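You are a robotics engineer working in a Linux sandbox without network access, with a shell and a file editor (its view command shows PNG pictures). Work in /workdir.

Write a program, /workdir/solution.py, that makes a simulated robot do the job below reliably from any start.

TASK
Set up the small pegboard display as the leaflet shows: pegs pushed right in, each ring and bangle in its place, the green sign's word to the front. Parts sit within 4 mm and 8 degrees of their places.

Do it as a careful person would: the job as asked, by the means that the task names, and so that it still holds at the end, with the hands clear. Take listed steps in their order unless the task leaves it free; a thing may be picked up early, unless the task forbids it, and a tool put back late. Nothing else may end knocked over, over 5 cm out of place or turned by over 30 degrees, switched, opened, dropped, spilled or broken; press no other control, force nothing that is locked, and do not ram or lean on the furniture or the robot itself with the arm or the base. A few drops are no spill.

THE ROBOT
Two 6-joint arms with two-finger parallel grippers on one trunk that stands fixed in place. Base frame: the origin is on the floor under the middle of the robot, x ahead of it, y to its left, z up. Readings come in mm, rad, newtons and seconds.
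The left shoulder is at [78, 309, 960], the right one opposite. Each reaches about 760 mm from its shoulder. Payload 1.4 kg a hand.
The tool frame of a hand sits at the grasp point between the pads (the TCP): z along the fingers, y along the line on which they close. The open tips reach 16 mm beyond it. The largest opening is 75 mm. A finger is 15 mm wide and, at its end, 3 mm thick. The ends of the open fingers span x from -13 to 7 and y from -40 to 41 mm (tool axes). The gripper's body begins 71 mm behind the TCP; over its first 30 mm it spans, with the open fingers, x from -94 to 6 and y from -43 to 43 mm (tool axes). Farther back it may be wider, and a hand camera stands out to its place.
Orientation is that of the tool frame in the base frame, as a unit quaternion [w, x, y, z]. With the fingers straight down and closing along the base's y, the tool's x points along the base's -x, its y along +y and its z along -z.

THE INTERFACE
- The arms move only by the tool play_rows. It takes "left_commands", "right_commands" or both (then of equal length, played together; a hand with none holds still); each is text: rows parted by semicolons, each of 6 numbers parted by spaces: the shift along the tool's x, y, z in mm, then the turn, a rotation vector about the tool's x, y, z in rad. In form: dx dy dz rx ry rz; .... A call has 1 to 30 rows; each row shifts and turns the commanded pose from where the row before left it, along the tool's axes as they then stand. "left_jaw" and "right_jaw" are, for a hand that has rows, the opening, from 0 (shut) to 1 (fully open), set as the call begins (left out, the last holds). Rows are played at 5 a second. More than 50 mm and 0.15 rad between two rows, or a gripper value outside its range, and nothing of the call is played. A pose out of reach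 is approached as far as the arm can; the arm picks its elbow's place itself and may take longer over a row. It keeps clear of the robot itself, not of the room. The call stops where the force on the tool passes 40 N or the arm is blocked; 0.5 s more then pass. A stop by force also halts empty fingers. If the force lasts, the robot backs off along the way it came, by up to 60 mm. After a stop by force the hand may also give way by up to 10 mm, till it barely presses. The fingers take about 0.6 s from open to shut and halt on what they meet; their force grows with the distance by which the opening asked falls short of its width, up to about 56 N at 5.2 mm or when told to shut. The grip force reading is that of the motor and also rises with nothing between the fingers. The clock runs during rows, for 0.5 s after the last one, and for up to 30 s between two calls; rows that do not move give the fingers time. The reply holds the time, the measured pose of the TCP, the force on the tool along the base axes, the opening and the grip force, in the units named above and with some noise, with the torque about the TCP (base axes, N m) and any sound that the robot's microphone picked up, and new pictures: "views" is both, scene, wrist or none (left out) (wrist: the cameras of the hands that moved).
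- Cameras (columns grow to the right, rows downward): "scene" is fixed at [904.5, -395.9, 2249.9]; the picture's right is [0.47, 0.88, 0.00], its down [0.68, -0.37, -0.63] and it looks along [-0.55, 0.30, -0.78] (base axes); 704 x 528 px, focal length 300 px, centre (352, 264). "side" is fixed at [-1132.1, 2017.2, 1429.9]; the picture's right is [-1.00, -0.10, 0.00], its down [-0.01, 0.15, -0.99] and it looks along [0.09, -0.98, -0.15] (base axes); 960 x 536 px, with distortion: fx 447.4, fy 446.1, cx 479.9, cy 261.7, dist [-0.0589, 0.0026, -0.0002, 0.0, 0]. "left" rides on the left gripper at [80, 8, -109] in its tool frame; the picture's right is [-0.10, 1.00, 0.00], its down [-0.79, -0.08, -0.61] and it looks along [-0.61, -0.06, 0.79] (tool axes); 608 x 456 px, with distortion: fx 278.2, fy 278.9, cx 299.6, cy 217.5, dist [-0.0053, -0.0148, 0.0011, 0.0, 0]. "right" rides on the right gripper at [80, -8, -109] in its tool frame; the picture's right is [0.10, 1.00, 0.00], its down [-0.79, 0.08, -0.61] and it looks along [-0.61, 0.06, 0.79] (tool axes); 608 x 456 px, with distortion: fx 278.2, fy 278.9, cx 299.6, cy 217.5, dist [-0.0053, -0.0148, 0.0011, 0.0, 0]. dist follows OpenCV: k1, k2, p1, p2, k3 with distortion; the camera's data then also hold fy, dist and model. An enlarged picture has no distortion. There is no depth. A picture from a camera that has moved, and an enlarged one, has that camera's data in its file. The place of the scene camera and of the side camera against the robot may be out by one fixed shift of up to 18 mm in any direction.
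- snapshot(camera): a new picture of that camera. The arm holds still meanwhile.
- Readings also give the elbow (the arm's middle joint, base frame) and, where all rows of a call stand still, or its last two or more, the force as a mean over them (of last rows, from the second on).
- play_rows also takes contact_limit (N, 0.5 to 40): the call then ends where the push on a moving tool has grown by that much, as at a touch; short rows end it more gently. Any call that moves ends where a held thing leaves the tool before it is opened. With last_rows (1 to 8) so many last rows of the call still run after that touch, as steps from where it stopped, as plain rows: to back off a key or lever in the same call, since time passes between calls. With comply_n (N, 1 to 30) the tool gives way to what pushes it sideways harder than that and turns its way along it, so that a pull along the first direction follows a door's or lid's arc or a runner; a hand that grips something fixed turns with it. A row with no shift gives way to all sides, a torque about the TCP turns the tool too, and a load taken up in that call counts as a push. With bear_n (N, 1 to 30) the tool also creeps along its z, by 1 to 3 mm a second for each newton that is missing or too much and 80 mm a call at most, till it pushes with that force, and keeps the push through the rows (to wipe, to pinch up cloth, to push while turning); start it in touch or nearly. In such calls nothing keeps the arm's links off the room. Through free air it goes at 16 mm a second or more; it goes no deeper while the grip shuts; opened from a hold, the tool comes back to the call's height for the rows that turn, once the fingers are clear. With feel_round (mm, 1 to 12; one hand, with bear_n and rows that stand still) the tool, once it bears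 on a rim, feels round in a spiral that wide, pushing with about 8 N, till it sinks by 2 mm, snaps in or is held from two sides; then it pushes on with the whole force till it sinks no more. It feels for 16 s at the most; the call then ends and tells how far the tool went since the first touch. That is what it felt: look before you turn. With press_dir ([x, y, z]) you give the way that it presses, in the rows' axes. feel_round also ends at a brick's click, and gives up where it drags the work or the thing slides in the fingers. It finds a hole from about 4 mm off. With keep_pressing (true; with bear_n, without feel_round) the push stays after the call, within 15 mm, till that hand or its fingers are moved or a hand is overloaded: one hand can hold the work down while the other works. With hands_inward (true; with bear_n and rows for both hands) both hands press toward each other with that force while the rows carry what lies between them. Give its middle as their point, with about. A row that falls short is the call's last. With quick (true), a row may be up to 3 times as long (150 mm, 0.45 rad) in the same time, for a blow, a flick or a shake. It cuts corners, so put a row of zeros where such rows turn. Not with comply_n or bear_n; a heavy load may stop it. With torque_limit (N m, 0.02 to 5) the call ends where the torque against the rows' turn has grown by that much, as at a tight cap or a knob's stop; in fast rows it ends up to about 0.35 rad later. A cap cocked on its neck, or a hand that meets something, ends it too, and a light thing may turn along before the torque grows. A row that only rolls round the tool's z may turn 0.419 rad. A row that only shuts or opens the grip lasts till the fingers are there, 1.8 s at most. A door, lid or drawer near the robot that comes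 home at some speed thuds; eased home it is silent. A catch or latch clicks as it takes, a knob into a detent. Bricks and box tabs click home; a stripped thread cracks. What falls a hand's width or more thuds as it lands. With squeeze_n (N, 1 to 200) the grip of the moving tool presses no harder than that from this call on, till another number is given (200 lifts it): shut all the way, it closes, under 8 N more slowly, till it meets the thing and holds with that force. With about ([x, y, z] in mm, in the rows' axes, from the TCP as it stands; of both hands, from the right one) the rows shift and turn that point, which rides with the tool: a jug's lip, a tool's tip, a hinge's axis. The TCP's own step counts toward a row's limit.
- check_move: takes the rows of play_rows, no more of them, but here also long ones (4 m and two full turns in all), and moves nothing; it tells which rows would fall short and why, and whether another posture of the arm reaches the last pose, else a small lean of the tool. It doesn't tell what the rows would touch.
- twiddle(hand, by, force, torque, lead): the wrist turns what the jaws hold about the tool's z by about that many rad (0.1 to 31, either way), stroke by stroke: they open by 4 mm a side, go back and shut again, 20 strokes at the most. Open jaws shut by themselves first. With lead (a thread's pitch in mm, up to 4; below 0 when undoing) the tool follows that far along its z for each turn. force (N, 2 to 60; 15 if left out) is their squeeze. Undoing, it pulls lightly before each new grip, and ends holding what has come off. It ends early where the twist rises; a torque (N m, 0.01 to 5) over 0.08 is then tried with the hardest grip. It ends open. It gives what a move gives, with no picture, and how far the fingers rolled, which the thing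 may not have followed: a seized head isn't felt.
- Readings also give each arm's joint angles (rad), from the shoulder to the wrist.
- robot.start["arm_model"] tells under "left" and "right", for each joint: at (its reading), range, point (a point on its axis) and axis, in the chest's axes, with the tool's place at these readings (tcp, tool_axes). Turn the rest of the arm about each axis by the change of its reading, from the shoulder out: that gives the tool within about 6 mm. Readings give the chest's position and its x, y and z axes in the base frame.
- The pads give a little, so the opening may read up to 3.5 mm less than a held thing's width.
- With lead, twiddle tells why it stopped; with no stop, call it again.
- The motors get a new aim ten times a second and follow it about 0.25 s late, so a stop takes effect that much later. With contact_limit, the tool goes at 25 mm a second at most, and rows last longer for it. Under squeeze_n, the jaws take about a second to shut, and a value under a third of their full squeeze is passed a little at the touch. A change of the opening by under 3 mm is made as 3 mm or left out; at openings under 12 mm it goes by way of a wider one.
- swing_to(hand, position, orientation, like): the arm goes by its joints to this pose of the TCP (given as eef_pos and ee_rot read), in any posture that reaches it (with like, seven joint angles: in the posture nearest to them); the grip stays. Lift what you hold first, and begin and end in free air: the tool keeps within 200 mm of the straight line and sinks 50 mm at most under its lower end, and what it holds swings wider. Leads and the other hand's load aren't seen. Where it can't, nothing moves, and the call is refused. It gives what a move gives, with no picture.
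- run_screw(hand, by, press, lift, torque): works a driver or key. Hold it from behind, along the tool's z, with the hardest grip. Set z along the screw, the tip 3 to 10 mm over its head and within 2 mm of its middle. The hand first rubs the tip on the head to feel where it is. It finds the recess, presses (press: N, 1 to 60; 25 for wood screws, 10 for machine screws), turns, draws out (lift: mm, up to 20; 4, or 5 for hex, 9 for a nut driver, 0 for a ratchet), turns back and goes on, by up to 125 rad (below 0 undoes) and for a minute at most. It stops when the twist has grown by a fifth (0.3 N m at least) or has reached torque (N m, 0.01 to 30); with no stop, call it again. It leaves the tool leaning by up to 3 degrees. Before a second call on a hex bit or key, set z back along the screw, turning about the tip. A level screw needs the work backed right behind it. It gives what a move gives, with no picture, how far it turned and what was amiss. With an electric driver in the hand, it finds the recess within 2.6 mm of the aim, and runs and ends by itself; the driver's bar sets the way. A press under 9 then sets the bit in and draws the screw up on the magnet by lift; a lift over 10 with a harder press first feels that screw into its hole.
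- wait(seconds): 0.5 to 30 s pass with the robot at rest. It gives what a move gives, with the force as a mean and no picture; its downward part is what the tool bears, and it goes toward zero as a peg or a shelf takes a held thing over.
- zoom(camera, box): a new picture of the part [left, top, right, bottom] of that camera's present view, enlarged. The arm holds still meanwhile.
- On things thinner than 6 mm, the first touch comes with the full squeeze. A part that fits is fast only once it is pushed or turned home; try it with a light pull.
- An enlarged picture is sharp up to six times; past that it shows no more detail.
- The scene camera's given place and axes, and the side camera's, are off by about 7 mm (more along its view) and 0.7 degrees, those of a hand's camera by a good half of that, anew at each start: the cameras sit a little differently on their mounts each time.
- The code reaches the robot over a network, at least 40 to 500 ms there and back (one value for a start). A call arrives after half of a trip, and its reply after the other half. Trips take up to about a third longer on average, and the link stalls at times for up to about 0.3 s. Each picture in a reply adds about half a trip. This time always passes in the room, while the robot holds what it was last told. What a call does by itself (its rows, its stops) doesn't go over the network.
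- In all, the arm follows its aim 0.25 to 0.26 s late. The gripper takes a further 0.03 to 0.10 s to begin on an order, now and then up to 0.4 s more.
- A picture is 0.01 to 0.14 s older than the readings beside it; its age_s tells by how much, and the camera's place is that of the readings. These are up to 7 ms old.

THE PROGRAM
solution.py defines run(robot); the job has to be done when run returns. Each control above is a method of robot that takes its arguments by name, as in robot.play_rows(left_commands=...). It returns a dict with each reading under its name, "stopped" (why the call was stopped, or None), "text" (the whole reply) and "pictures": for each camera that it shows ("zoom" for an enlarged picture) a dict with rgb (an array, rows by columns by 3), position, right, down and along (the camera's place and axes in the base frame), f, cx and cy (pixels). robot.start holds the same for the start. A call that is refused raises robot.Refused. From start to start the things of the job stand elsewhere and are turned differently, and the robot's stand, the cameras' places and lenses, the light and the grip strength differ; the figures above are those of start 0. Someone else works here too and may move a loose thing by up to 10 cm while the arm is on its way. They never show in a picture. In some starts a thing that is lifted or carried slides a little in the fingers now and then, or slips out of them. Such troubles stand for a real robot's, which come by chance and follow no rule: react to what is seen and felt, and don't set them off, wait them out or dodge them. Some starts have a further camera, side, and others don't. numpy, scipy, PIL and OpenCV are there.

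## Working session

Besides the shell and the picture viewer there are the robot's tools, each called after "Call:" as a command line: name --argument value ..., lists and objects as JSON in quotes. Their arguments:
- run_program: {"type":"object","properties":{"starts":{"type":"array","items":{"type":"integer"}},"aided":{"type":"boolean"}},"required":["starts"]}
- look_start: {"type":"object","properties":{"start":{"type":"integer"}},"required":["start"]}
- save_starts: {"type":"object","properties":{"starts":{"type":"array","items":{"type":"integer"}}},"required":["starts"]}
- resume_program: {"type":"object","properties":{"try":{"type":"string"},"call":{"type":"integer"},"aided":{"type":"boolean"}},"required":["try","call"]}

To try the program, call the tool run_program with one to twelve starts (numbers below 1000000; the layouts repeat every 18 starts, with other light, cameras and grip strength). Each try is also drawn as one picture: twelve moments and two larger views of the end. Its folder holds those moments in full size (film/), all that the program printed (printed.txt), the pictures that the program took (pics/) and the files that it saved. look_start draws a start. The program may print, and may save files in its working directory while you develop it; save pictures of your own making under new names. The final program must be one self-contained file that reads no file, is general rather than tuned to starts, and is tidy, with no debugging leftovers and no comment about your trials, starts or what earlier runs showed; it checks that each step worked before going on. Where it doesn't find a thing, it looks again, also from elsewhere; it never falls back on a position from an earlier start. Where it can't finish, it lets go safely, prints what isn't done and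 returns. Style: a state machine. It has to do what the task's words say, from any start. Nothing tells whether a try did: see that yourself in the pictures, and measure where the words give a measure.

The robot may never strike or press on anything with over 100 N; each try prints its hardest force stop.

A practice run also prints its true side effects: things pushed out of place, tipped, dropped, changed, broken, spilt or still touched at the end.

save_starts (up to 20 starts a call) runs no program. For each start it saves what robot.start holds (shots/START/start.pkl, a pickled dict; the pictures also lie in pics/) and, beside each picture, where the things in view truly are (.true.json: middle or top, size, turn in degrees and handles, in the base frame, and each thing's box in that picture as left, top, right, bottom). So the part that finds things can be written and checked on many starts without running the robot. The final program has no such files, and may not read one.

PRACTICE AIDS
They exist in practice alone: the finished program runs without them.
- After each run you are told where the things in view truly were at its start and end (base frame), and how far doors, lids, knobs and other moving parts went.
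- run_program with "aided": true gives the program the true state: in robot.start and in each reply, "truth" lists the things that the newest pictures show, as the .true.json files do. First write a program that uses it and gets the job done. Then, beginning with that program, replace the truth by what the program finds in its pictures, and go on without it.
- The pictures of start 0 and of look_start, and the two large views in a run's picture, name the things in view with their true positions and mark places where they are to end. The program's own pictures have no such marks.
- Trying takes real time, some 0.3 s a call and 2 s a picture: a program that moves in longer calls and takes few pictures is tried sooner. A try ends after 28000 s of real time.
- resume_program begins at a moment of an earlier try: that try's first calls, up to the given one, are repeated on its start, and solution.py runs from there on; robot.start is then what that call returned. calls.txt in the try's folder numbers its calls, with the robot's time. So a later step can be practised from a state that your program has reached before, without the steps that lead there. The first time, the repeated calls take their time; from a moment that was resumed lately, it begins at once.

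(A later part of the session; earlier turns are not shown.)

View /workdir/tmp/a.png

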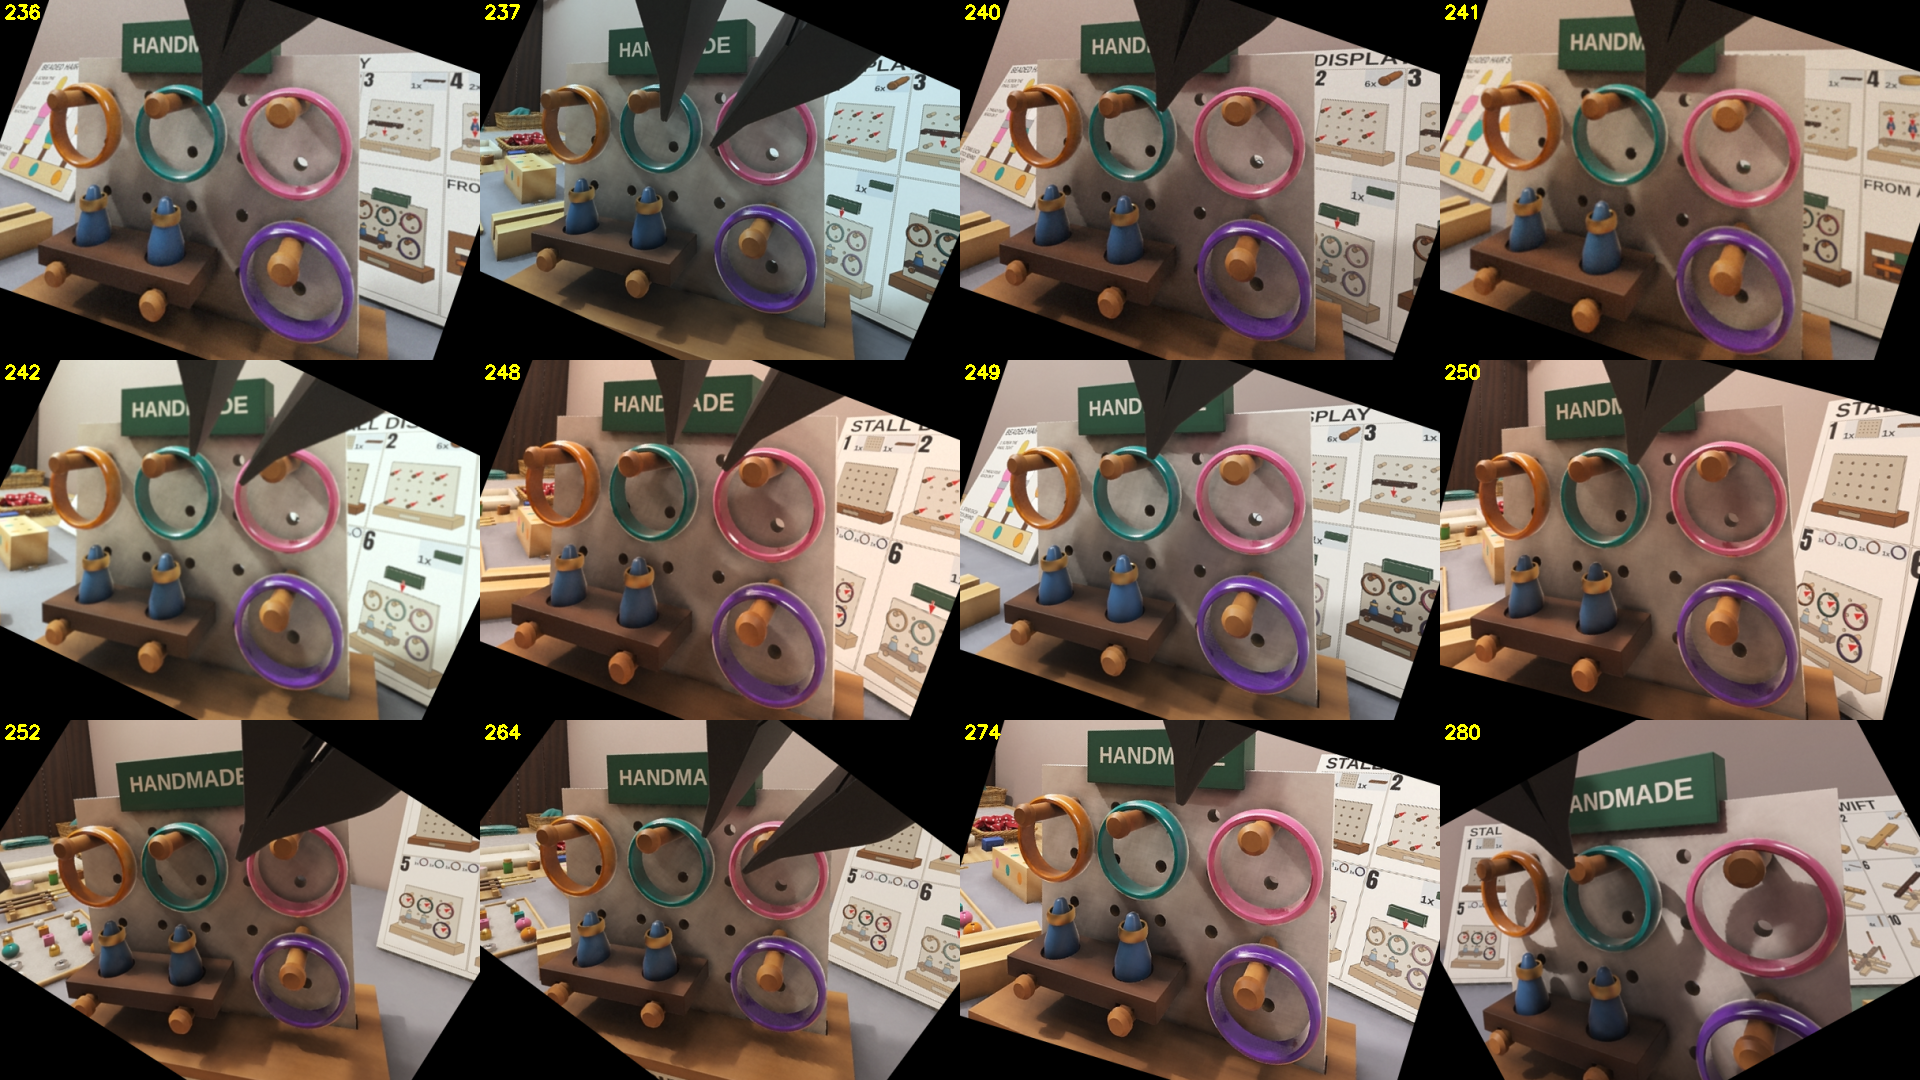

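```bash
cd /workdir; cmp solution.py tmp/solution_085.py && echo same; python tmp/lint.py solution.py; wc -l solution.py; ls runs | grep '^085'; for d in runs/085_start*; do echo "== $d"; cat $d/printed.txt | head -40; done
```

```text
same
unused local edges {'eye'}
unused attrs []
3309 lines; >130: []
>120: 0
undefined set()
3308 solution.py
085_start236
085_start237
085_start240
085_start241
085_start242
085_start248
085_start249
085_start250
085_start252
085_start264
085_start274
085_start280
== runs/085_start236
the orange is off by 3.2 mm and 2 degrees
the purple is off by 4.3 mm and 3 degrees
the pink is off by 3.9 mm and 3 degrees
the peg is off by 2.7 mm and 2 degrees
== runs/085_start237
pick: the peg is not where it was
pick: no hand can take the peg
the shelf is off by 3.4 mm and 3 degrees
the orange is off by 4.0 mm and 2 degrees
the orange is off by 4.9 mm and 8 degrees
the orange is off by 3.4 mm and 3 degrees
== runs/085_start240
the teal is off by 2.7 mm and 4 degrees
the teal is off by 3.7 mm and 2 degrees
place: the teal is not where it was
== runs/085_start241
slide: the foot is not where it was
place: the orange has shifted in the hand
pick: the teal is not where it was
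place: the sign does not straddle the board
the purple is off by 3.5 mm and 3 degrees
== runs/085_start242
pick: the shelf is not where it was
== runs/085_start248
the shelf is off by 2.8 mm and 3 degrees
the shelf is off by 3.5 mm and 3 degrees
the pink is off by 3.0 mm and 2 degrees
pick: the left arm was held up
== runs/085_start249
the orange is off by 3.0 mm and 2 degrees
the purple is off by 3.1 mm and 3 degrees
== runs/085_start250
pick: the left arm was held up
the orange is off by 10.7 mm and 4 degrees
the pink is off by 3.0 mm and 3 degrees
== runs/085_start252
pick: the peg is not where it was
== runs/085_start264
the peg is off by 2.8 mm and 2 degrees
pick: the fingers of the right hand do not get to their place
the cone is off by 1.9 mm and 9 degrees
== runs/085_start274
== runs/085_start280
pick: no hand can take the purple
pick: no hand can take the purple
pick: no hand can take the purple
pick: no hand can take the purple
pick: the right arm does not reach
the teal is off by 3.0 mm and 3 degrees
the teal is off by 2.9 mm and 4 degrees
the teal is off by 8.6 mm and 13 degrees
```

```bash
cd /workdir; ls runs/085_start240; ls runs/085_start240/pics | wc -l; head -20 runs/085_start240/calls.txt; wc -l runs/085_start240/calls.txt; grep -il -E "thud|left the|slip" runs/085_start*/calls.txt
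```

```text
calls.txt
film
film.png
pics
printed.txt
solution.py
686
1 2.0 s play_rows
2 5.1 s play_rows
3 9.9 s play_rows
4 11.1 s play_rows
5 11.2 s snapshot
6 14.7 s play_rows
7 16.0 s play_rows
8 16.1 s snapshot
9 20.2 s play_rows
10 21.4 s play_rows
11 21.5 s snapshot
12 25.0 s play_rows
13 26.2 s play_rows
14 26.3 s snapshot
15 30.6 s play_rows
16 31.8 s play_rows
17 31.9 s snapshot
18 34.6 s play_rows
19 35.8 s play_rows
20 35.9 s snapshot
1497 runs/085_start240/calls.txt
```

```bash
cd /workdir; grep -n "not where it was\|was held up\|has shifted in the hand\|does not straddle" solution.py; ls runs/085_start240/pics | tail -5; tail -5 runs/085_start240/calls.txt; ls runs/085_start240/film; ls tmp/*.py | head -80
```

```text
580:        raise Trouble("the %s arm was held up on its way" % self.name)
2133:    """A thing is not where it was thought to be."""
2135:    def __init__(self, thing, text="the %s is not where it was"):
2307:        raise Trouble("the %s arm was held up" % arm.name)
3024:            raise Trouble("the %s has shifted in the hand" % thing.kind)
3105:                raise Trouble("the sign does not straddle the board")
3207:            # What an arm has learnt of its joints while it was held up does not hold in free air.
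995_zoom.png
997_zoom.json
997_zoom.png
999_zoom.json
999_zoom.png
1493 2317.7 s play_rows
1494 2321.8 s play_rows
1495 2323.0 s play_rows
1496 2323.1 s zoom
1497 2327.7 s play_rows
00_0s.png
01_51s.png
02_102s.png
03_205s.png
04_324s.png
05_510s.png
06_833s.png
07_1028s.png
08_1267s.png
09_1559s.png
10_1916s.png
11_2328s.png
tmp/ax.py
tmp/b1.py
tmp/b2.py
tmp/b3.py
tmp/b5.py
tmp/b6.py
tmp/b7.py
tmp/bench.py
tmp/bf.py
tmp/build.py
tmp/built.py
tmp/c1.py
tmp/c2.py
tmp/c3.py
tmp/c4.py
tmp/c5.py
tmp/c6.py
tmp/cal1.py
tmp/cal2.py
tmp/chk.py
tmp/cl.py
tmp/col.py
tmp/col2.py
tmp/d10.py
tmp/d11.py
tmp/d12.py
tmp/design.py
tmp/det1.py
tmp/det2.py
tmp/dg.py
tmp/diag1.py
tmp/diag2.py
tmp/diag3.py
tmp/diag4.py
tmp/diag5.py
tmp/draw.py
tmp/dry.py
tmp/dryt.py
tmp/e1.py
tmp/e2.py
tmp/e3.py
tmp/ed.py
tmp/el.py
tmp/ev.py
tmp/ev2.py
tmp/exp_board.py
tmp/exp_insert.py
tmp/exp_peg.py
tmp/f.py
tmp/ff.py
tmp/fin.py
tmp/fin2.py
tmp/fk.py
tmp/fm.py
tmp/fp.py
tmp/fr.py
tmp/gs.py
tmp/kp.py
tmp/kp2.py
tmp/ld.py
tmp/lead.py
tmp/lg.py
tmp/lint.py
tmp/list.py
tmp/mem.py
tmp/mk.py
tmp/mont.py
tmp/mp.py
tmp/ortho.py
tmp/ov.py
tmp/ov2.py
tmp/ow.py
tmp/prof.py
tmp/pv.py
tmp/r1.py
tmp/reach1.py
tmp/rect.py
tmp/rf.py
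tmp/rg.py
tmp/rk.py
```

View /workdir/runs/085_start240/film.png

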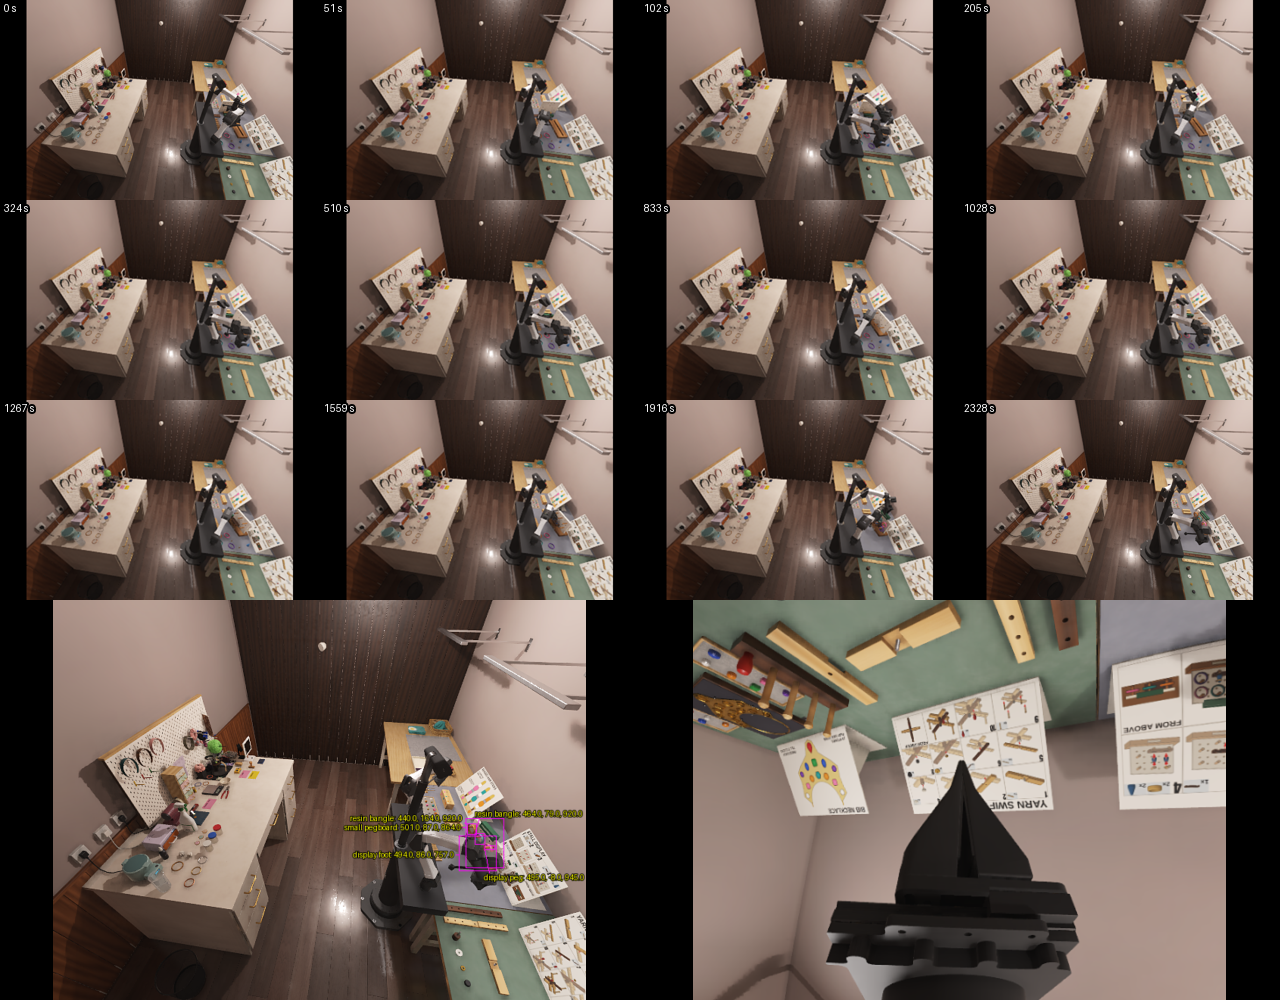

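```bash
cd /workdir; sed -n 2125,2150p solution.py; sed -n 2985,3308p solution.py
```

```text
        "cone": (2, 2, 0.7, 2, 2, 0.1), "ring": (0.7, 0.7, 2.5, 4, 4, 0.1), "bangle": (4, 1, 0.7, 0.1, 3, 5),
        "sign": (0.7, 4, 1.5, 1.5, 2, 0.5)}
# The same for things that are held, in the tool's axes.
HELD_PLAY = {"peg": (1.2, 0.6, 1.2, 2.5, 5, 0.1), "bangle": (2, 0.8, 2, 4, 2.5, 1.5),
             "cone": (1.2, 0.6, 1.2, 0.6, 0.8, 0.6)}


class Lost(Trouble):
    """A thing is not where it was thought to be."""

    def __init__(self, thing, text="the %s is not where it was"):
        super().__init__(text % thing.kind)
        self.thing = thing


def around(thing, margin):
    return apply(thing.pose, CORNERS * (thing.shape.half + margin))


def picture(arm, points=None):
    """A picture from the hand at rest, enlarged round some points if they are given."""
    arm.rest(2)
    if points is not None:
        wide = View(arm, arm.robot.start["pictures"][arm.name])
        pixels = np.clip(wide.project(points), 0, wide.size)
        half = np.clip(np.max(np.ptp(pixels, axis=0) / wide.size), 1 / 6, 1) * wide.size / 2
        giver, taker = thing.holder, thing.holder.other
        self.travel(giver, posture)
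        self.inspect_hand(thing)
        tool = thing.pose @ like @ grip.pose
        taker.grip(grip.opening, rows=2)
        self.travel(taker, tool @ shift(z=-55))
        self.exits[taker] = [tool @ shift(z=-55)]
        if thing is not bench.board and not track(bench, thing, [picture(taker, around(thing, 10))]):
            raise Lost(thing)
        tool = thing.pose @ like @ grip.pose
        close_in(taker, tool, -tool[:3, 2], 1.0)
        taker.grip(0)
        if not holds(taker, grip):
            taker.grip(grip.opening)
            raise Trouble("the other hand misses the %s" % thing.kind)
        opening, self.exits[taker] = thing.grip.opening, []
        attach(bench, thing, thing.pose @ like, taker, grip)
        unload(giver)
        taker.rest()
        giver.grip(opening)
        self.exits[giver] = [giver.pose @ shift(z=-55)]
        self.park(giver)
        return State.CARRY

    def place(self):
        bench, goal, thing = self.bench, self.goal, self.goal.thing
        arm = thing.holder

        def station():
            return goal.station(self.planned_board())

        def stops():
            return [moved(station().poses[self.like] @ inv(thing.local), d) for d in station().way]

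        self.travel(arm, stops()[1])
        viewer = self.watcher(arm, thing, goal.place) if goal.final and thing.kind in ("board", "sign") else arm
        planned = thing.local
        self.observe(viewer, goal)
        if differ(planned, thing.local, 10, 10):
            raise Trouble("the %s has shifted in the hand" % thing.kind)
        self.exits[arm], first, misses = stops()[1:], goal.place, []
        move(arm, stops()[0])
        for _ in range(3):
            self.observe(viewer, goal, True)
            if differ(first, goal.place, 9, 180):
                raise Trouble("the place of the %s has moved" % thing.kind)
            if np.linalg.norm(thing.pose[:3, 3] - (stops()[0] @ thing.local)[:3, 3]) < 4.0:
                break
            misses.append(arm.settle(stops()[0], thing.local[:3, 3], 1.5, 30.0))
            if len(misses) > 1 and min(misses) > 6 and not goal.final:
                raise Trouble("something is in the way of the %s" % thing.kind)
        self.exits[arm] = stops()
        place = moved(station().poses[self.like], goal.aim(arm.pose))
        if goal.final and thing is bench.board:
            seat_board(arm, thing, place)
            self.sink_board(arm, viewer, goal)
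        elif goal.final and thing is bench.sign:
            seat_sign(arm, thing, place)
            self.centre_sign(arm, viewer, goal)
        elif goal.final and thing.kind == "peg":
            seat_peg(bench, arm, thing, lambda: station().poses[self.like])
        else:
            lower(arm, thing, place, *DESCENTS[thing.family] if goal.final else ())
        if goal.final and thing.kind in NUDGES:
            move(arm, moved(place @ inv(thing.local), NUDGES[thing.kind] * bench.board.pose[:3, 0] - UP), 3.0, learn=0)
        unload(arm)
        arm.rest()
        if thing.family in ("cone", "ring", "bangle") and not goal.final:
            thing.put(shift(*apply(thing.pose, thing.shape.z[0] * UP)[:2], TABLE - thing.shape.z[0]))
        else:
            thing.put(goal.place if goal.final and thing.kind != "peg" else thing.pose, goal.host)
        goal.placed, self.inspected, self.viewer = True, False, viewer
        self.exits[arm] = list(station().backed(arm.pose))
        arm.grip(thing.grip.opening)
        if goal.final and thing.kind == "peg":
            move(arm, self.exits[arm][0])
            return State.PRESS
        self.withdraw(arm)
        if goal.final:
            return State.CHECK
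        self.viewer = None
        self.step.rests += self.aside is None
        if self.observe(arm, goal) is False:
            raise Lost(thing)
        return State.CHOOSE

    def press(self):
        """Pushes a peg right in, with the hand that has just had it if there is one."""
        bench, step, arm = self.bench, self.step, self.viewer
        if arm is None or not self.exits[arm]:
            arm = self.point_at(step.thing, step.station(bench.board.pose), PRESSING)[0]
            self.observe(arm, step)
        press_peg(bench, arm, step.thing, step.place, min(1.5 * step.misses, 4))
        step.thing.put(step.place, step.host)
        self.withdraw(arm)
        self.viewer, self.inspected = arm, False
        return State.CHECK

    def sink_board(self, arm, viewer, goal):
        """Sees to it that the board is so deep in the slot that it can be let go."""
        board, foot = goal.thing, goal.host
        for last in (False, False, True):
            if (board.pose - goal.place)[2, 3] < 20:
                # A board that is in the slot has drawn the foot along.
                foot.put(standing(spot_of(board.pose @ inv(SEAT))))
            self.observe(viewer, goal)
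            height = (board.pose - goal.place)[2, 3]
            if last or not 4 < height < 24:
                break
            rock_down(arm, board, goal.place)
        if differ(board.pose, goal.place, 13, 4):
            raise Trouble("the board has not gone into the slot")

    def centre_sign(self, arm, viewer, goal):
        """Slides the sign along the board's edge to the middle and presses it down."""
        sign = goal.thing
        for _ in range(3):
            self.observe(viewer, goal)
            off = (inv(goal.place) @ sign.pose)[:3, 3]
            if off[2] > 7:
                raise Trouble("the sign does not straddle the board")
            if abs(off[1]) < 1.0:
                break
            weights = goal.place[:3, :3].T * [[0.3], [1], [0.3]]
            arm.settle(moved(goal.place @ inv(sign.local), UP), sign.local[:3, 3], 0.7, 40.0, weights, 6)
        arm.forces = {"press": (sign.local[:3, 3], -3 * UP)}
        arm.rest()

    def check(self):
        """Measures whether a thing that has been let go sits in its place.

        Cones and rings show that only from the front, and a lean toward the camera only in a second look from aside."""
        step, thing, viewer, self.viewer = self.step, self.step.thing, self.viewer, None
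        side, stacked = (-1) ** self.troubles[step], thing.kind in ("cone", "ring")
        if viewer is None or stacked or not self.observe(viewer, step):
            if not self.observe(self.facing(step, 0.5 * side), step):
                raise Lost(thing)
        # Putting a ring on may have tipped its cone onto the rim of the recess.
        under = [s for s in self.steps if thing.kind == "ring" and s.thing is step.host and s.done]
        if stacked and not (step.sits(step.misses / 4) and all(s.upright() for s in under)):
            self.observe(self.facing(step, -1.2 * side), step)
        step.done = step.sits(step.misses / 4) or step.misses >= 6
        if under and not under[0].upright():
            return self.redo(under[0])
        for seated in [s for s in self.steps if s.thing.kind == "cone" and s.done and s.sits(1)]:
            # The recess tells better than the picture how a cone stands in it.
            seated.thing.put(seated.place @ shift(NUDGES["cone"] / 2), seated.host)
        return State.CHOOSE if step.done else self.redo(step)

    def facing(self, step, slant):
        """Brings a camera in front of the place of a step; returns its arm."""
        point = apply(step.place, -36 * UP * (step.thing.kind == "peg"))
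        direction = self.planned_board()[:3, :3] @ (-1, slant, 0.6 + 0.25 * (self.troubles[step] // 2))
        return self.view_from(point, direction, 220.0, self.bench.screens(step.thing, step.host))

    def redo(self, step):
        print("the %s is off by %.1f mm and %.0f degrees" % (step.thing.kind, *step.misfit()))
        self.step, step.done, step.misses = step, False, step.misses + 1
        step.placed = step.thing.kind == "peg" and step.misfit()[0] < 13
        off = (inv(step.host.pose) @ step.thing.pose - step.local)[:3, 3]
        step.allowance = np.clip(step.allowance - 0.6 * off, -3, 3)
        return State.PRESS if step.placed else State.CHOOSE

    def inspect(self):
        """Measures all mounted parts with both cameras at once; those that seem amiss are checked again."""
        bench, board, seen = self.bench, self.bench.board, {}
        self.step = None
        for arm in self.arms:
            self.park(arm)
        for arm in self.arms:
            direction = board.pose[:3, :3] @ (-1, 0.55 * arm.sign, 0.4)
            q = vantage(arm, apply(board.pose, (-30, 0, 15)), direction, 290.0, bench.solids(), TRUNK + [PLATFORM])
            if q is not None:
                arm.go(q, bench.solids())
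                if not track(bench, board, [picture(arm, around(board, 10))]):
                    raise Lost(board)
                seen[arm] = board.pose
        for step in [s for s in self.steps[1:] if s.done and seen]:
            views = [picture(arm, around(step.thing, 14)).corrected(board.pose @ inv(B)) for arm, B in seen.items()]
            shows = track(bench, step.thing, views)
            if shows and step.thing.kind == "cone" and not step.upright():
                return self.redo(step)
            # A bangle is easily hung again; the other parts are left alone as long as they will do.
            misses = max(step.misses, 1 if step.thing.family == "bangle" else 3)
            if shows is False or not step.sits(misses / 5):
                step.done, step.misses = False, misses
        self.inspected = True
        return State.CHOOSE

    def tidy(self):
        """Pushes the next thing that stands too far forward toward the board; a cone takes the shelf along."""
        bench = self.bench
        step = self.step = self.untidy.pop(0)
        step.pushes += 1
        if step.thing.kind == "peg":
            step.misses = max(step.misses, 1)
            return State.PRESS
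        # Finger tips that come at a slant also steer a cone back that stands to one side.
        aside = (inv(bench.board.pose @ SHELF_PLACE @ step.local) @ step.thing.pose)[1, 3]
        arm, grip = self.point_at(step.thing, Station(step.place, [11 * step.place[:3, 0]], BACK), shoving(-16 * aside))
        if not self.observe(arm, self.step_of(bench.shelf)):
            raise Lost(bench.shelf)
        move(arm, self.exits[arm][0])
        self.inspected = False
        gap = 1 + (SHELF_PLACE - bench.shelf.local)[0, 3]
        shove(arm, step.place @ grip.pose, (10 + gap) * step.place[:3, 0])
        bench.shelf.local = moved(bench.shelf.local, [gap, 0, 0])
        step.thing.put(step.place @ shift(1.5), step.host)
        self.withdraw(arm)
        return State.CHOOSE

    def recover(self):
        """Backs out, and goes on from where things now are."""
        self.troubles[self.step] += 1
        if self.troubles[self.step] > PATIENCE:
            return State.FINISH
        if self.bench is None:
            return State.SURVEY
        for thing in [t for t in self.bench.things if t.holder]:
            arm, thing.failures = thing.holder, thing.failures + 1
            if self.goal is not None and self.goal.thing is thing and not self.goal.final:
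                thing.visited += [self.goal.place[:3, 3]] * 2
            # What an arm has learnt of its joints while it was held up does not hold in free air.
            arm.bias = arm.free_bias
            arm.forces.pop("press", None)
            arm.rest(2)
            if not holds(arm, thing.grip):
                self.let_go(thing)
                step, self.trouble = self.step_of(thing), Lost(thing)
                if step.misfit()[0] < 20:
                    thing.put(step.place, step.host)
                    step.placed = True
        for arm in self.arms:
            self.withdraw(arm)
        self.viewer = None
        if self.bench.board.holder and differ(self.bench.foot.pose, standing(self.course[-1]), 12, 4):
            self.prepared, self.corners = False, None
        if isinstance(self.trouble, Lost) and not self.trouble.thing.holder:
            self.missing = self.trouble.thing
            return State.SEARCH
        return self.resume()

    def resume(self):
        return State.CARRY if self.step and self.step.thing.holder else State.CHOOSE

    def search(self):
        """Looks for a missing thing: at its place if it was mounted, round about, and then all over the bench."""
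        bench, self.untidy, self.inspected = self.bench, [], False
        thing = bench.board if self.missing is bench.board.carrier else self.missing
        if thing.carrier is not None and self.still_mounted(thing):
            return self.resume()
        here = np.r_[thing.pose[:2, 3], TABLE + KINDS[thing.kind][2][0][1]]
        rise, distance = (0.4, 330.0) if thing is bench.board else (1.0, 260.0)
        near = tuple(here[[0, 0, 1, 1]] + np.array([-1, 1, -1, 1]) * (130 + thing.shape.half.max()))
        close = [(here, direction) for direction in ((-0.3, 0, rise), (-0.6, -0.7, rise), (-0.6, 0.7, rise))]
        wide = [(np.array([x, y, TABLE]), (-0.3, -y / 600, 1)) for y in (-330, -110, 110, 330) for x in (300, 600)]
        views = []
        for area, lookouts in ((near, close), (BENCH, wide)):
            for point, direction in lookouts:
                with suppress(Trouble):
                    views.append(picture(self.view_from(point, direction, distance, bench.screens(thing))))
            if views and relocate(bench, thing, views, area):
                break
        else:
            raise Lost(thing)
        for step in self.steps:
            if step.thing is thing and thing.carrier is None:
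                step.placed = step.done = False
        if thing is bench.foot and bench.board.carrier is not thing:
            self.prepared, self.corners = False, None
        riders = bench.riders(thing)[1:] if thing.carrier is None else []
        self.missing = next((t for t in riders if not track(bench, t, views)), None)
        if self.missing is None:
            self.missing = thing
            return self.resume()
        return State.SEARCH

    def still_mounted(self, thing):
        """Looks from the front whether a thing is at its place after all."""
        bench = self.bench
        bearers = [t for t in (bench.board, bench.shelf, *bench.all("cone")) if thing in bench.riders(t)[1:]]
        for side in (0.1, -0.6, 0.6):
            with suppress(Trouble):
                direction = self.planned_board()[:3, :3] @ (-1, side, 0.5)
                arm = self.view_from(thing.pose[:3, 3], direction, 290.0, bench.screens(thing, *bearers))
                shows = [track(bench, t, [picture(arm, around(t, 25))]) for t in bearers + [thing]]
                if shows[-1]:
                    return True
        return False

    def finish(self):
        """Sets down whatever is still held, takes the hands away and tells what is left undone."""
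        for thing in [t for t in (self.bench.things if self.bench else []) if t.holder]:
            self.let_go(thing)
        for arm in self.arms if self.bench else []:
            with suppress(Trouble):
                self.park(arm)
        for step in self.steps:
            if not (step.done and step.sits(1)):
                print("not done: the %s is not in its place" % step.thing.kind)

    def let_go(self, thing):
        """Opens the hand that has had a thing; unless it is empty, that is done at a free place on the bench."""
        arm = thing.holder
        if arm.gap > 3:
            with suppress(Trouble):
                self.put_down(thing)
        thing.put(thing.pose)
        unload(arm)
        arm.grip(thing.grip.opening)

    def put_down(self, thing):
        bench, arm = self.bench, thing.holder
        places = [bench.racked] if thing is bench.board else free_spots(thing, bench.solids(), bench.foot.pose)
        rests = Station([T @ thing.likes() for T in places], [42 * UP])
        costs = rate(arm, [thing.held_by().shut()], rests, bench.solids(), 1.2)[0]
        if np.isfinite(costs.min(initial=np.inf)):
            self.travel(arm, moved(rests.poses[costs.argmin()] @ inv(thing.local), 42 * UP))
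            lower(arm, thing, rests.poses[costs.argmin()])
            self.exits[arm] = list(rests.backed(arm.pose))


def run(robot):
    Job(robot).run()
```

```bash
cd /workdir; cat tmp/mont.py; ls runs/085_start240/pics/*.png | sed 's#.*/##' | sort -n | tail -110 | tr '\n' ' '
```

```text
import sys,cv2,numpy as np
def mont(files,out,cols=3,scale=1.0):
    ims=[cv2.imread(f) for f in files]
    h=max(i.shape[0] for i in ims); w=max(i.shape[1] for i in ims)
    rows=(len(ims)+cols-1)//cols
    M=np.zeros((rows*h,cols*w,3),np.uint8)
    for k,i in enumerate(ims):
        i=i.copy()
        cv2.putText(i,files[k][-28:],(4,14),0,0.45,(0,255,255),1)
        M[k//cols*h:k//cols*h+i.shape[0],k%cols*w:k%cols*w+i.shape[1]]=i
    if scale!=1: M=cv2.resize(M,None,fx=scale,fy=scale,interpolation=cv2.INTER_AREA if scale<1 else cv2.INTER_CUBIC)
    cv2.imwrite(out,M)
if __name__=='__main__':
    mont(sys.argv[4:],sys.argv[1],int(sys.argv[2]),float(sys.argv[3]))
1256_zoom.png 1258_zoom.png 1260_zoom.png 1262_zoom.png 1264_zoom.png 1266_zoom.png 1268_zoom.png 1270_zoom.png 1272_zoom.png 1274_zoom.png 1276_zoom.png 1278_zoom.png 1280_zoom.png 1282_zoom.png 1284_zoom.png 1286_zoom.png 1288_zoom.png 1290_zoom.png 1292_zoom.png 1294_zoom.png 1296_zoom.png 1298_zoom.png 1300_zoom.png 1302_zoom.png 1304_zoom.png 1306_zoom.png 1308_zoom.png 1310_zoom.png 1315_zoom.png 1320_zoom.png 1323_zoom.png 1339_zoom.png 1342_zoom.png 1345_zoom.png 1348_zoom.png 1351_zoom.png 1362_zoom.png 1375_zoom.png 1379_zoom.png 1383_zoom.png 1387_zoom.png 1389_zoom.png 1391_zoom.png 1393_zoom.png 1395_zoom.png 1397_zoom.png 1399_zoom.png 1401_zoom.png 1403_zoom.png 1405_zoom.png 1407_zoom.png 1409_zoom.png 1411_zoom.png 1413_zoom.png 1415_zoom.png 1417_zoom.png 1419_zoom.png 1421_zoom.png 1423_zoom.png 1425_zoom.png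 1427_zoom.png 1429_zoom.png 1431_zoom.png 1433_zoom.png 1435_zoom.png 1437_zoom.png 1439_zoom.png 1441_zoom.png 1443_zoom.png 1445_zoom.png 1447_zoom.png 1449_zoom.png 1451_zoom.png 1456_zoom.png 1471_zoom.png 1493_zoom.png 1496_zoom.png 1498_zoom.png 1500_zoom.png 1502_zoom.png 1504_zoom.png 1506_zoom.png 1508_zoom.png 1510_zoom.png 1512_zoom.png 1514_zoom.png 1516_zoom.png 1518_zoom.png 1520_zoom.png 1522_zoom.png 1524_zoom.png 1526_zoom.png 1528_zoom.png 1530_zoom.png 1532_zoom.png 1534_zoom.png 1536_zoom.png 1538_zoom.png 1540_zoom.png 1542_zoom.png 1544_zoom.png 1546_zoom.png 1548_zoom.png 1550_zoom.png 1552_zoom.png 1554_zoom.png 1556_zoom.png 1558_zoom.png 1560_zoom.png 1564_zoom.png 
```

```bash
cd /workdir; cat > tmp/sheet.py <<'E'
import sys,glob,os,cv2,numpy as np
d,lo,hi,out=sys.argv[1],int(sys.argv[2]),int(sys.argv[3]),sys.argv[4]
step=int(sys.argv[5]) if len(sys.argv)>5 else 1
fs=sorted(glob.glob(d+'/pics/*.png'),key=lambda f:int(os.path.basename(f).split('_')[0]))
fs=[f for f in fs if lo<=int(os.path.basename(f).split('_')[0])<=hi][::step]
cols=8; w,h=200,150
rows=(len(fs)+cols-1)//cols
M=np.zeros((rows*h,cols*w,3),np.uint8)
for k,f in enumerate(fs):
    i=cv2.resize(cv2.imread(f),(w,h),interpolation=cv2.INTER_AREA)
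    cv2.putText(i,os.path.basename(f).split('_')[0],(3,14),0,0.5,(0,0,0),3); cv2.putText(i,os.path.basename(f).split('_')[0],(3,14),0,0.5,(0,255,255),1)
    M[k//cols*h:k//cols*h+h,k%cols*w:k%cols*w+w]=i
cv2.imwrite(out,M); print(len(fs))
E
python tmp/sheet.py runs/085_start240 1000 1300 tmp/a.png 2
```

```text
35
```

View /workdir/tmp/a.png

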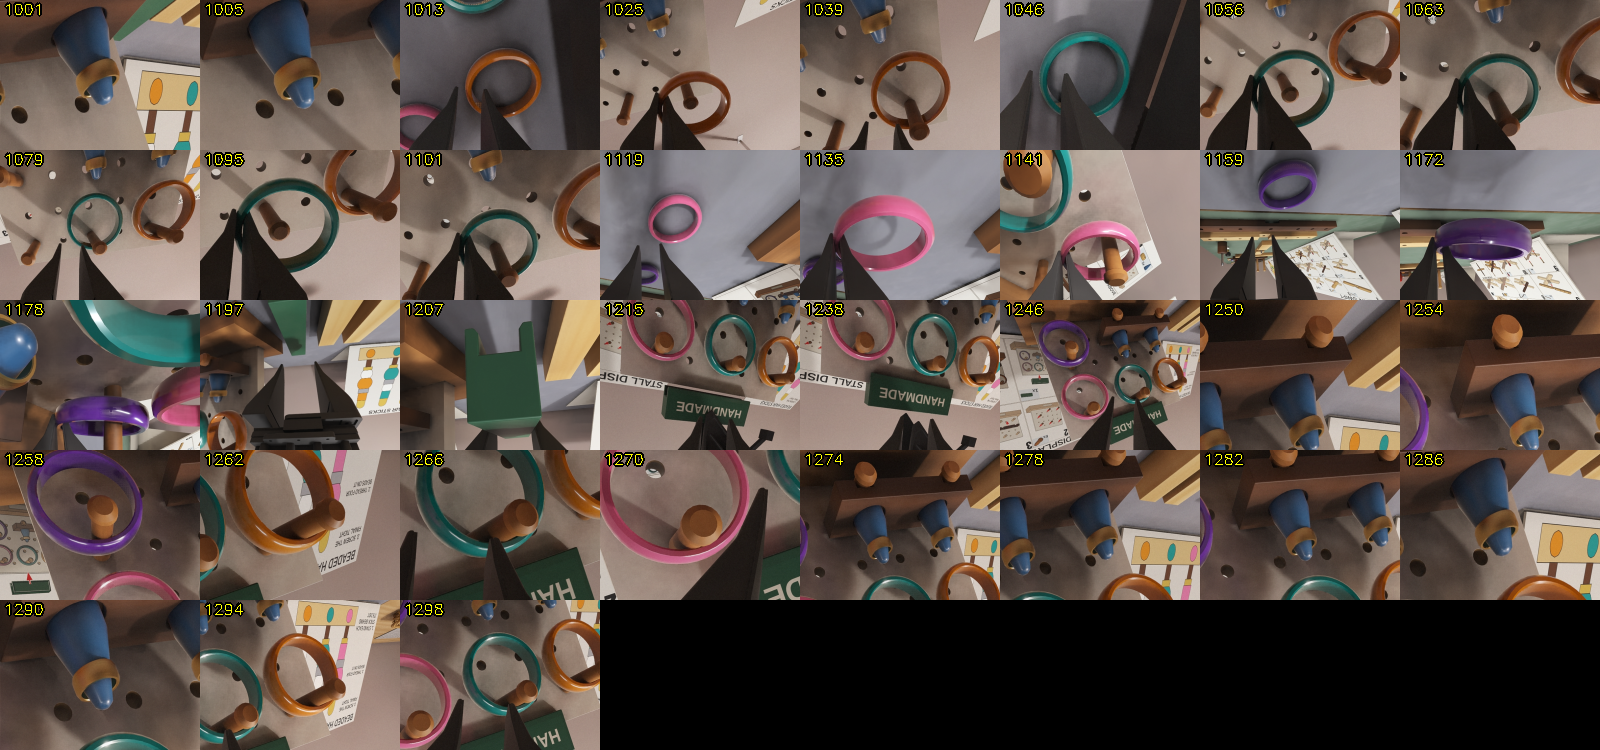

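```bash
cd /workdir; python tmp/sheet.py runs/085_start240 1306 1510 tmp/a.png 1
```

```text
59
```

View /workdir/tmp/a.png

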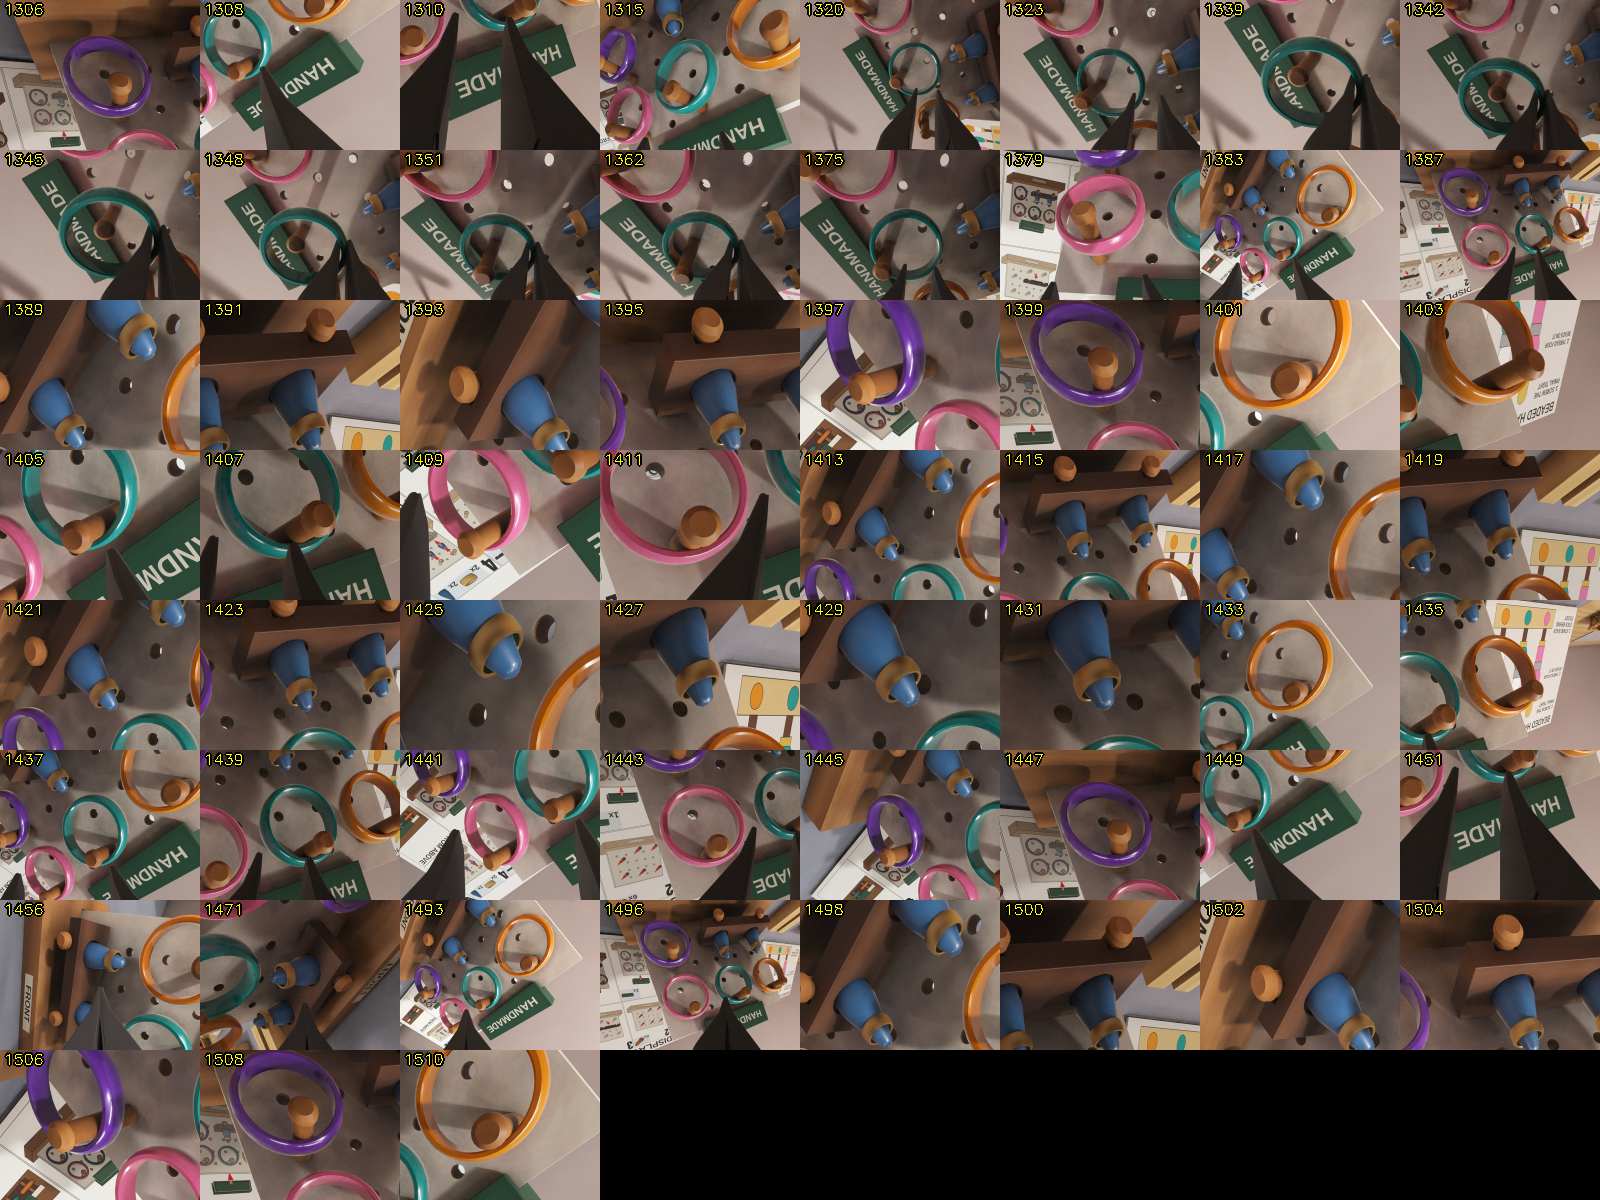

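```bash
cd /workdir; for s in 236 237 240 241 242 248 249 250 252 264 274 280; do echo "== $s: $(ls runs/085_start$s/pics/*.png | sed 's#.*/##' | sort -n | grep -v zoom | sed 's/.png//' | tr '\n' ' ')"; done
```

```text
== 236: 000_left 000_right 000_scene 000_side 007_right 011_right 015_right 019_right 023_right 027_right 031_right 035_right 039_right 043_right 047_right 051_right 057_left 061_left 065_left 069_left 073_left 077_left 081_left 084_left 088_left 091_left 095_left 099_left 119_left 125_right 1245_left 
== 237: 000_left 000_right 000_scene 000_side 007_right 011_right 015_right 018_right 023_right 026_right 030_right 034_right 037_right 041_right 045_right 049_right 054_left 058_left 061_left 066_left 070_left 074_left 078_left 081_left 085_left 088_left 092_left 096_left 150_left 165_left 185_left 192_right 421_left 426_right 430_left 433_left 438_right 442_left 446_left 1678_left 
== 240: 000_left 000_right 000_scene 000_side 007_right 010_right 014_right 018_right 022_right 025_right 029_right 033_right 036_right 040_right 044_right 048_right 053_left 057_left 060_left 064_left 068_left 072_left 076_left 079_left 083_left 086_left 090_left 094_left 100_left 104_left 115_left 121_right 134_left 140_right 666_right 1197_left 
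== 241: 000_left 000_right 000_scene 000_side 007_right 011_right 015_right 019_right 023_right 026_right 030_right 034_right 037_right 041_right 045_right 049_right 054_left 058_left 062_left 066_left 070_left 074_left 078_left 081_left 085_left 088_left 092_left 096_left 135_left 140_left 144_left 147_left 153_right 157_right 170_right 187_left 193_right 697_right 700_right 709_right 712_right 1076_left 1081_right 1084_right 1173_left 1221_left 
== 242: 000_left 000_right 000_scene 000_side 007_right 011_right 015_right 019_right 023_right 027_right 031_right 035_right 039_right 043_right 047_right 051_right 057_left 061_left 065_left 069_left 073_left 077_left 081_left 084_left 088_left 091_left 095_left 099_left 185_left 188_left 202_left 218_left 224_right 726_left 730_left 733_left 736_left 740_left 
== 248: 000_left 000_right 000_scene 000_side 006_right 010_right 014_right 017_right 021_right 025_right 028_right 032_right 036_right 039_right 043_right 047_right 052_left 055_left 059_left 063_left 067_left 071_left 075_left 078_left 082_left 085_left 089_left 093_left 147_left 150_left 164_left 170_right 184_left 190_right 308_right 676_left 679_left 686_left 689_left 1383_left 1397_left 1400_left 1403_left 1408_left 
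== 249: 000_left 000_right 000_scene 000_side 007_right 011_right 015_right 019_right 023_right 027_right 030_right 034_right 038_right 042_right 045_right 049_right 055_left 058_left 062_left 066_left 070_left 074_left 078_left 081_left 085_left 088_left 092_left 096_left 102_left 106_left 121_left 127_right 138_left 144_right 1312_left 
== 250: 000_left 000_right 000_scene 000_side 006_right 010_right 014_right 017_right 021_right 025_right 028_right 032_right 036_right 039_right 043_right 047_right 052_left 055_left 059_left 063_left 067_left 071_left 075_left 078_left 082_left 085_left 089_left 093_left 138_left 181_left 201_left 207_right 223_left 228_left 232_left 238_right 250_left 255_right 883_left 1734_left 
== 252: 000_left 000_right 000_scene 000_side 007_right 010_right 015_right 018_right 023_right 026_right 030_right 034_right 037_right 041_right 045_right 049_right 054_left 058_left 061_left 066_left 070_left 074_left 078_left 081_left 085_left 088_left 092_left 096_left 102_left 146_left 193_right 213_right 220_right 234_left 240_right 660_right 663_right 666_right 748_left 1319_left 
== 264: 000_left 000_right 000_scene 000_side 007_right 010_right 014_right 018_right 022_right 025_right 029_right 032_right 036_right 040_right 043_right 047_right 052_left 055_left 059_left 063_left 067_left 071_left 075_left 078_left 082_left 085_left 089_left 093_left 099_left 221_right 245_right 250_left 254_left 276_left 282_right 293_left 299_right 302_right 309_right 815_left 1414_left 
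== 274: 000_left 000_right 000_scene 000_side 007_right 011_right 015_right 018_right 022_right 026_right 029_right 033_right 037_right 040_right 044_right 048_right 053_left 057_left 061_left 065_left 069_left 073_left 077_left 080_left 084_left 087_left 091_left 095_left 101_left 139_left 176_right 194_right 201_right 212_left 218_right 1336_left 
== 280: 000_left 000_right 000_scene 000_side 007_right 010_right 014_right 018_right 022_right 025_right 029_right 033_right 036_right 040_right 044_right 048_right 053_left 057_left 060_left 064_left 068_left 072_left 076_left 079_left 083_left 086_left 090_left 094_left 239_right 242_right 245_right 249_right 252_right 255_right 259_right 262_right 265_right 268_right 272_right 275_right 397_right 415_right 485_right 500_right 505_left 524_left 529_right 553_right 641_right 647_right 658_left 663_left 675_right 679_left 1231_left 1875_left 1916_left 1955_right 
```

```bash
cd /workdir; python tmp/sheet.py runs/085_start237 380 470 tmp/s1.png; python tmp/sheet.py runs/085_start252 630 690 tmp/s2.png; python tmp/sheet.py runs/085_start242 700 770 tmp/s3.png; python tmp/sheet.py runs/085_start241 1030 1130 tmp/s4.png; python - <<'E'
import cv2,numpy as np
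ims=[cv2.imread('/workdir/tmp/s%d.png'%k) for k in (1,2,3,4)]
bar=np.full((10,1600,3),255,np.uint8)
cv2.imwrite('/workdir/tmp/a.png',np.vstack(sum([[i,bar] for i in ims],[])))
E
```

```text
18
13
13
20
```

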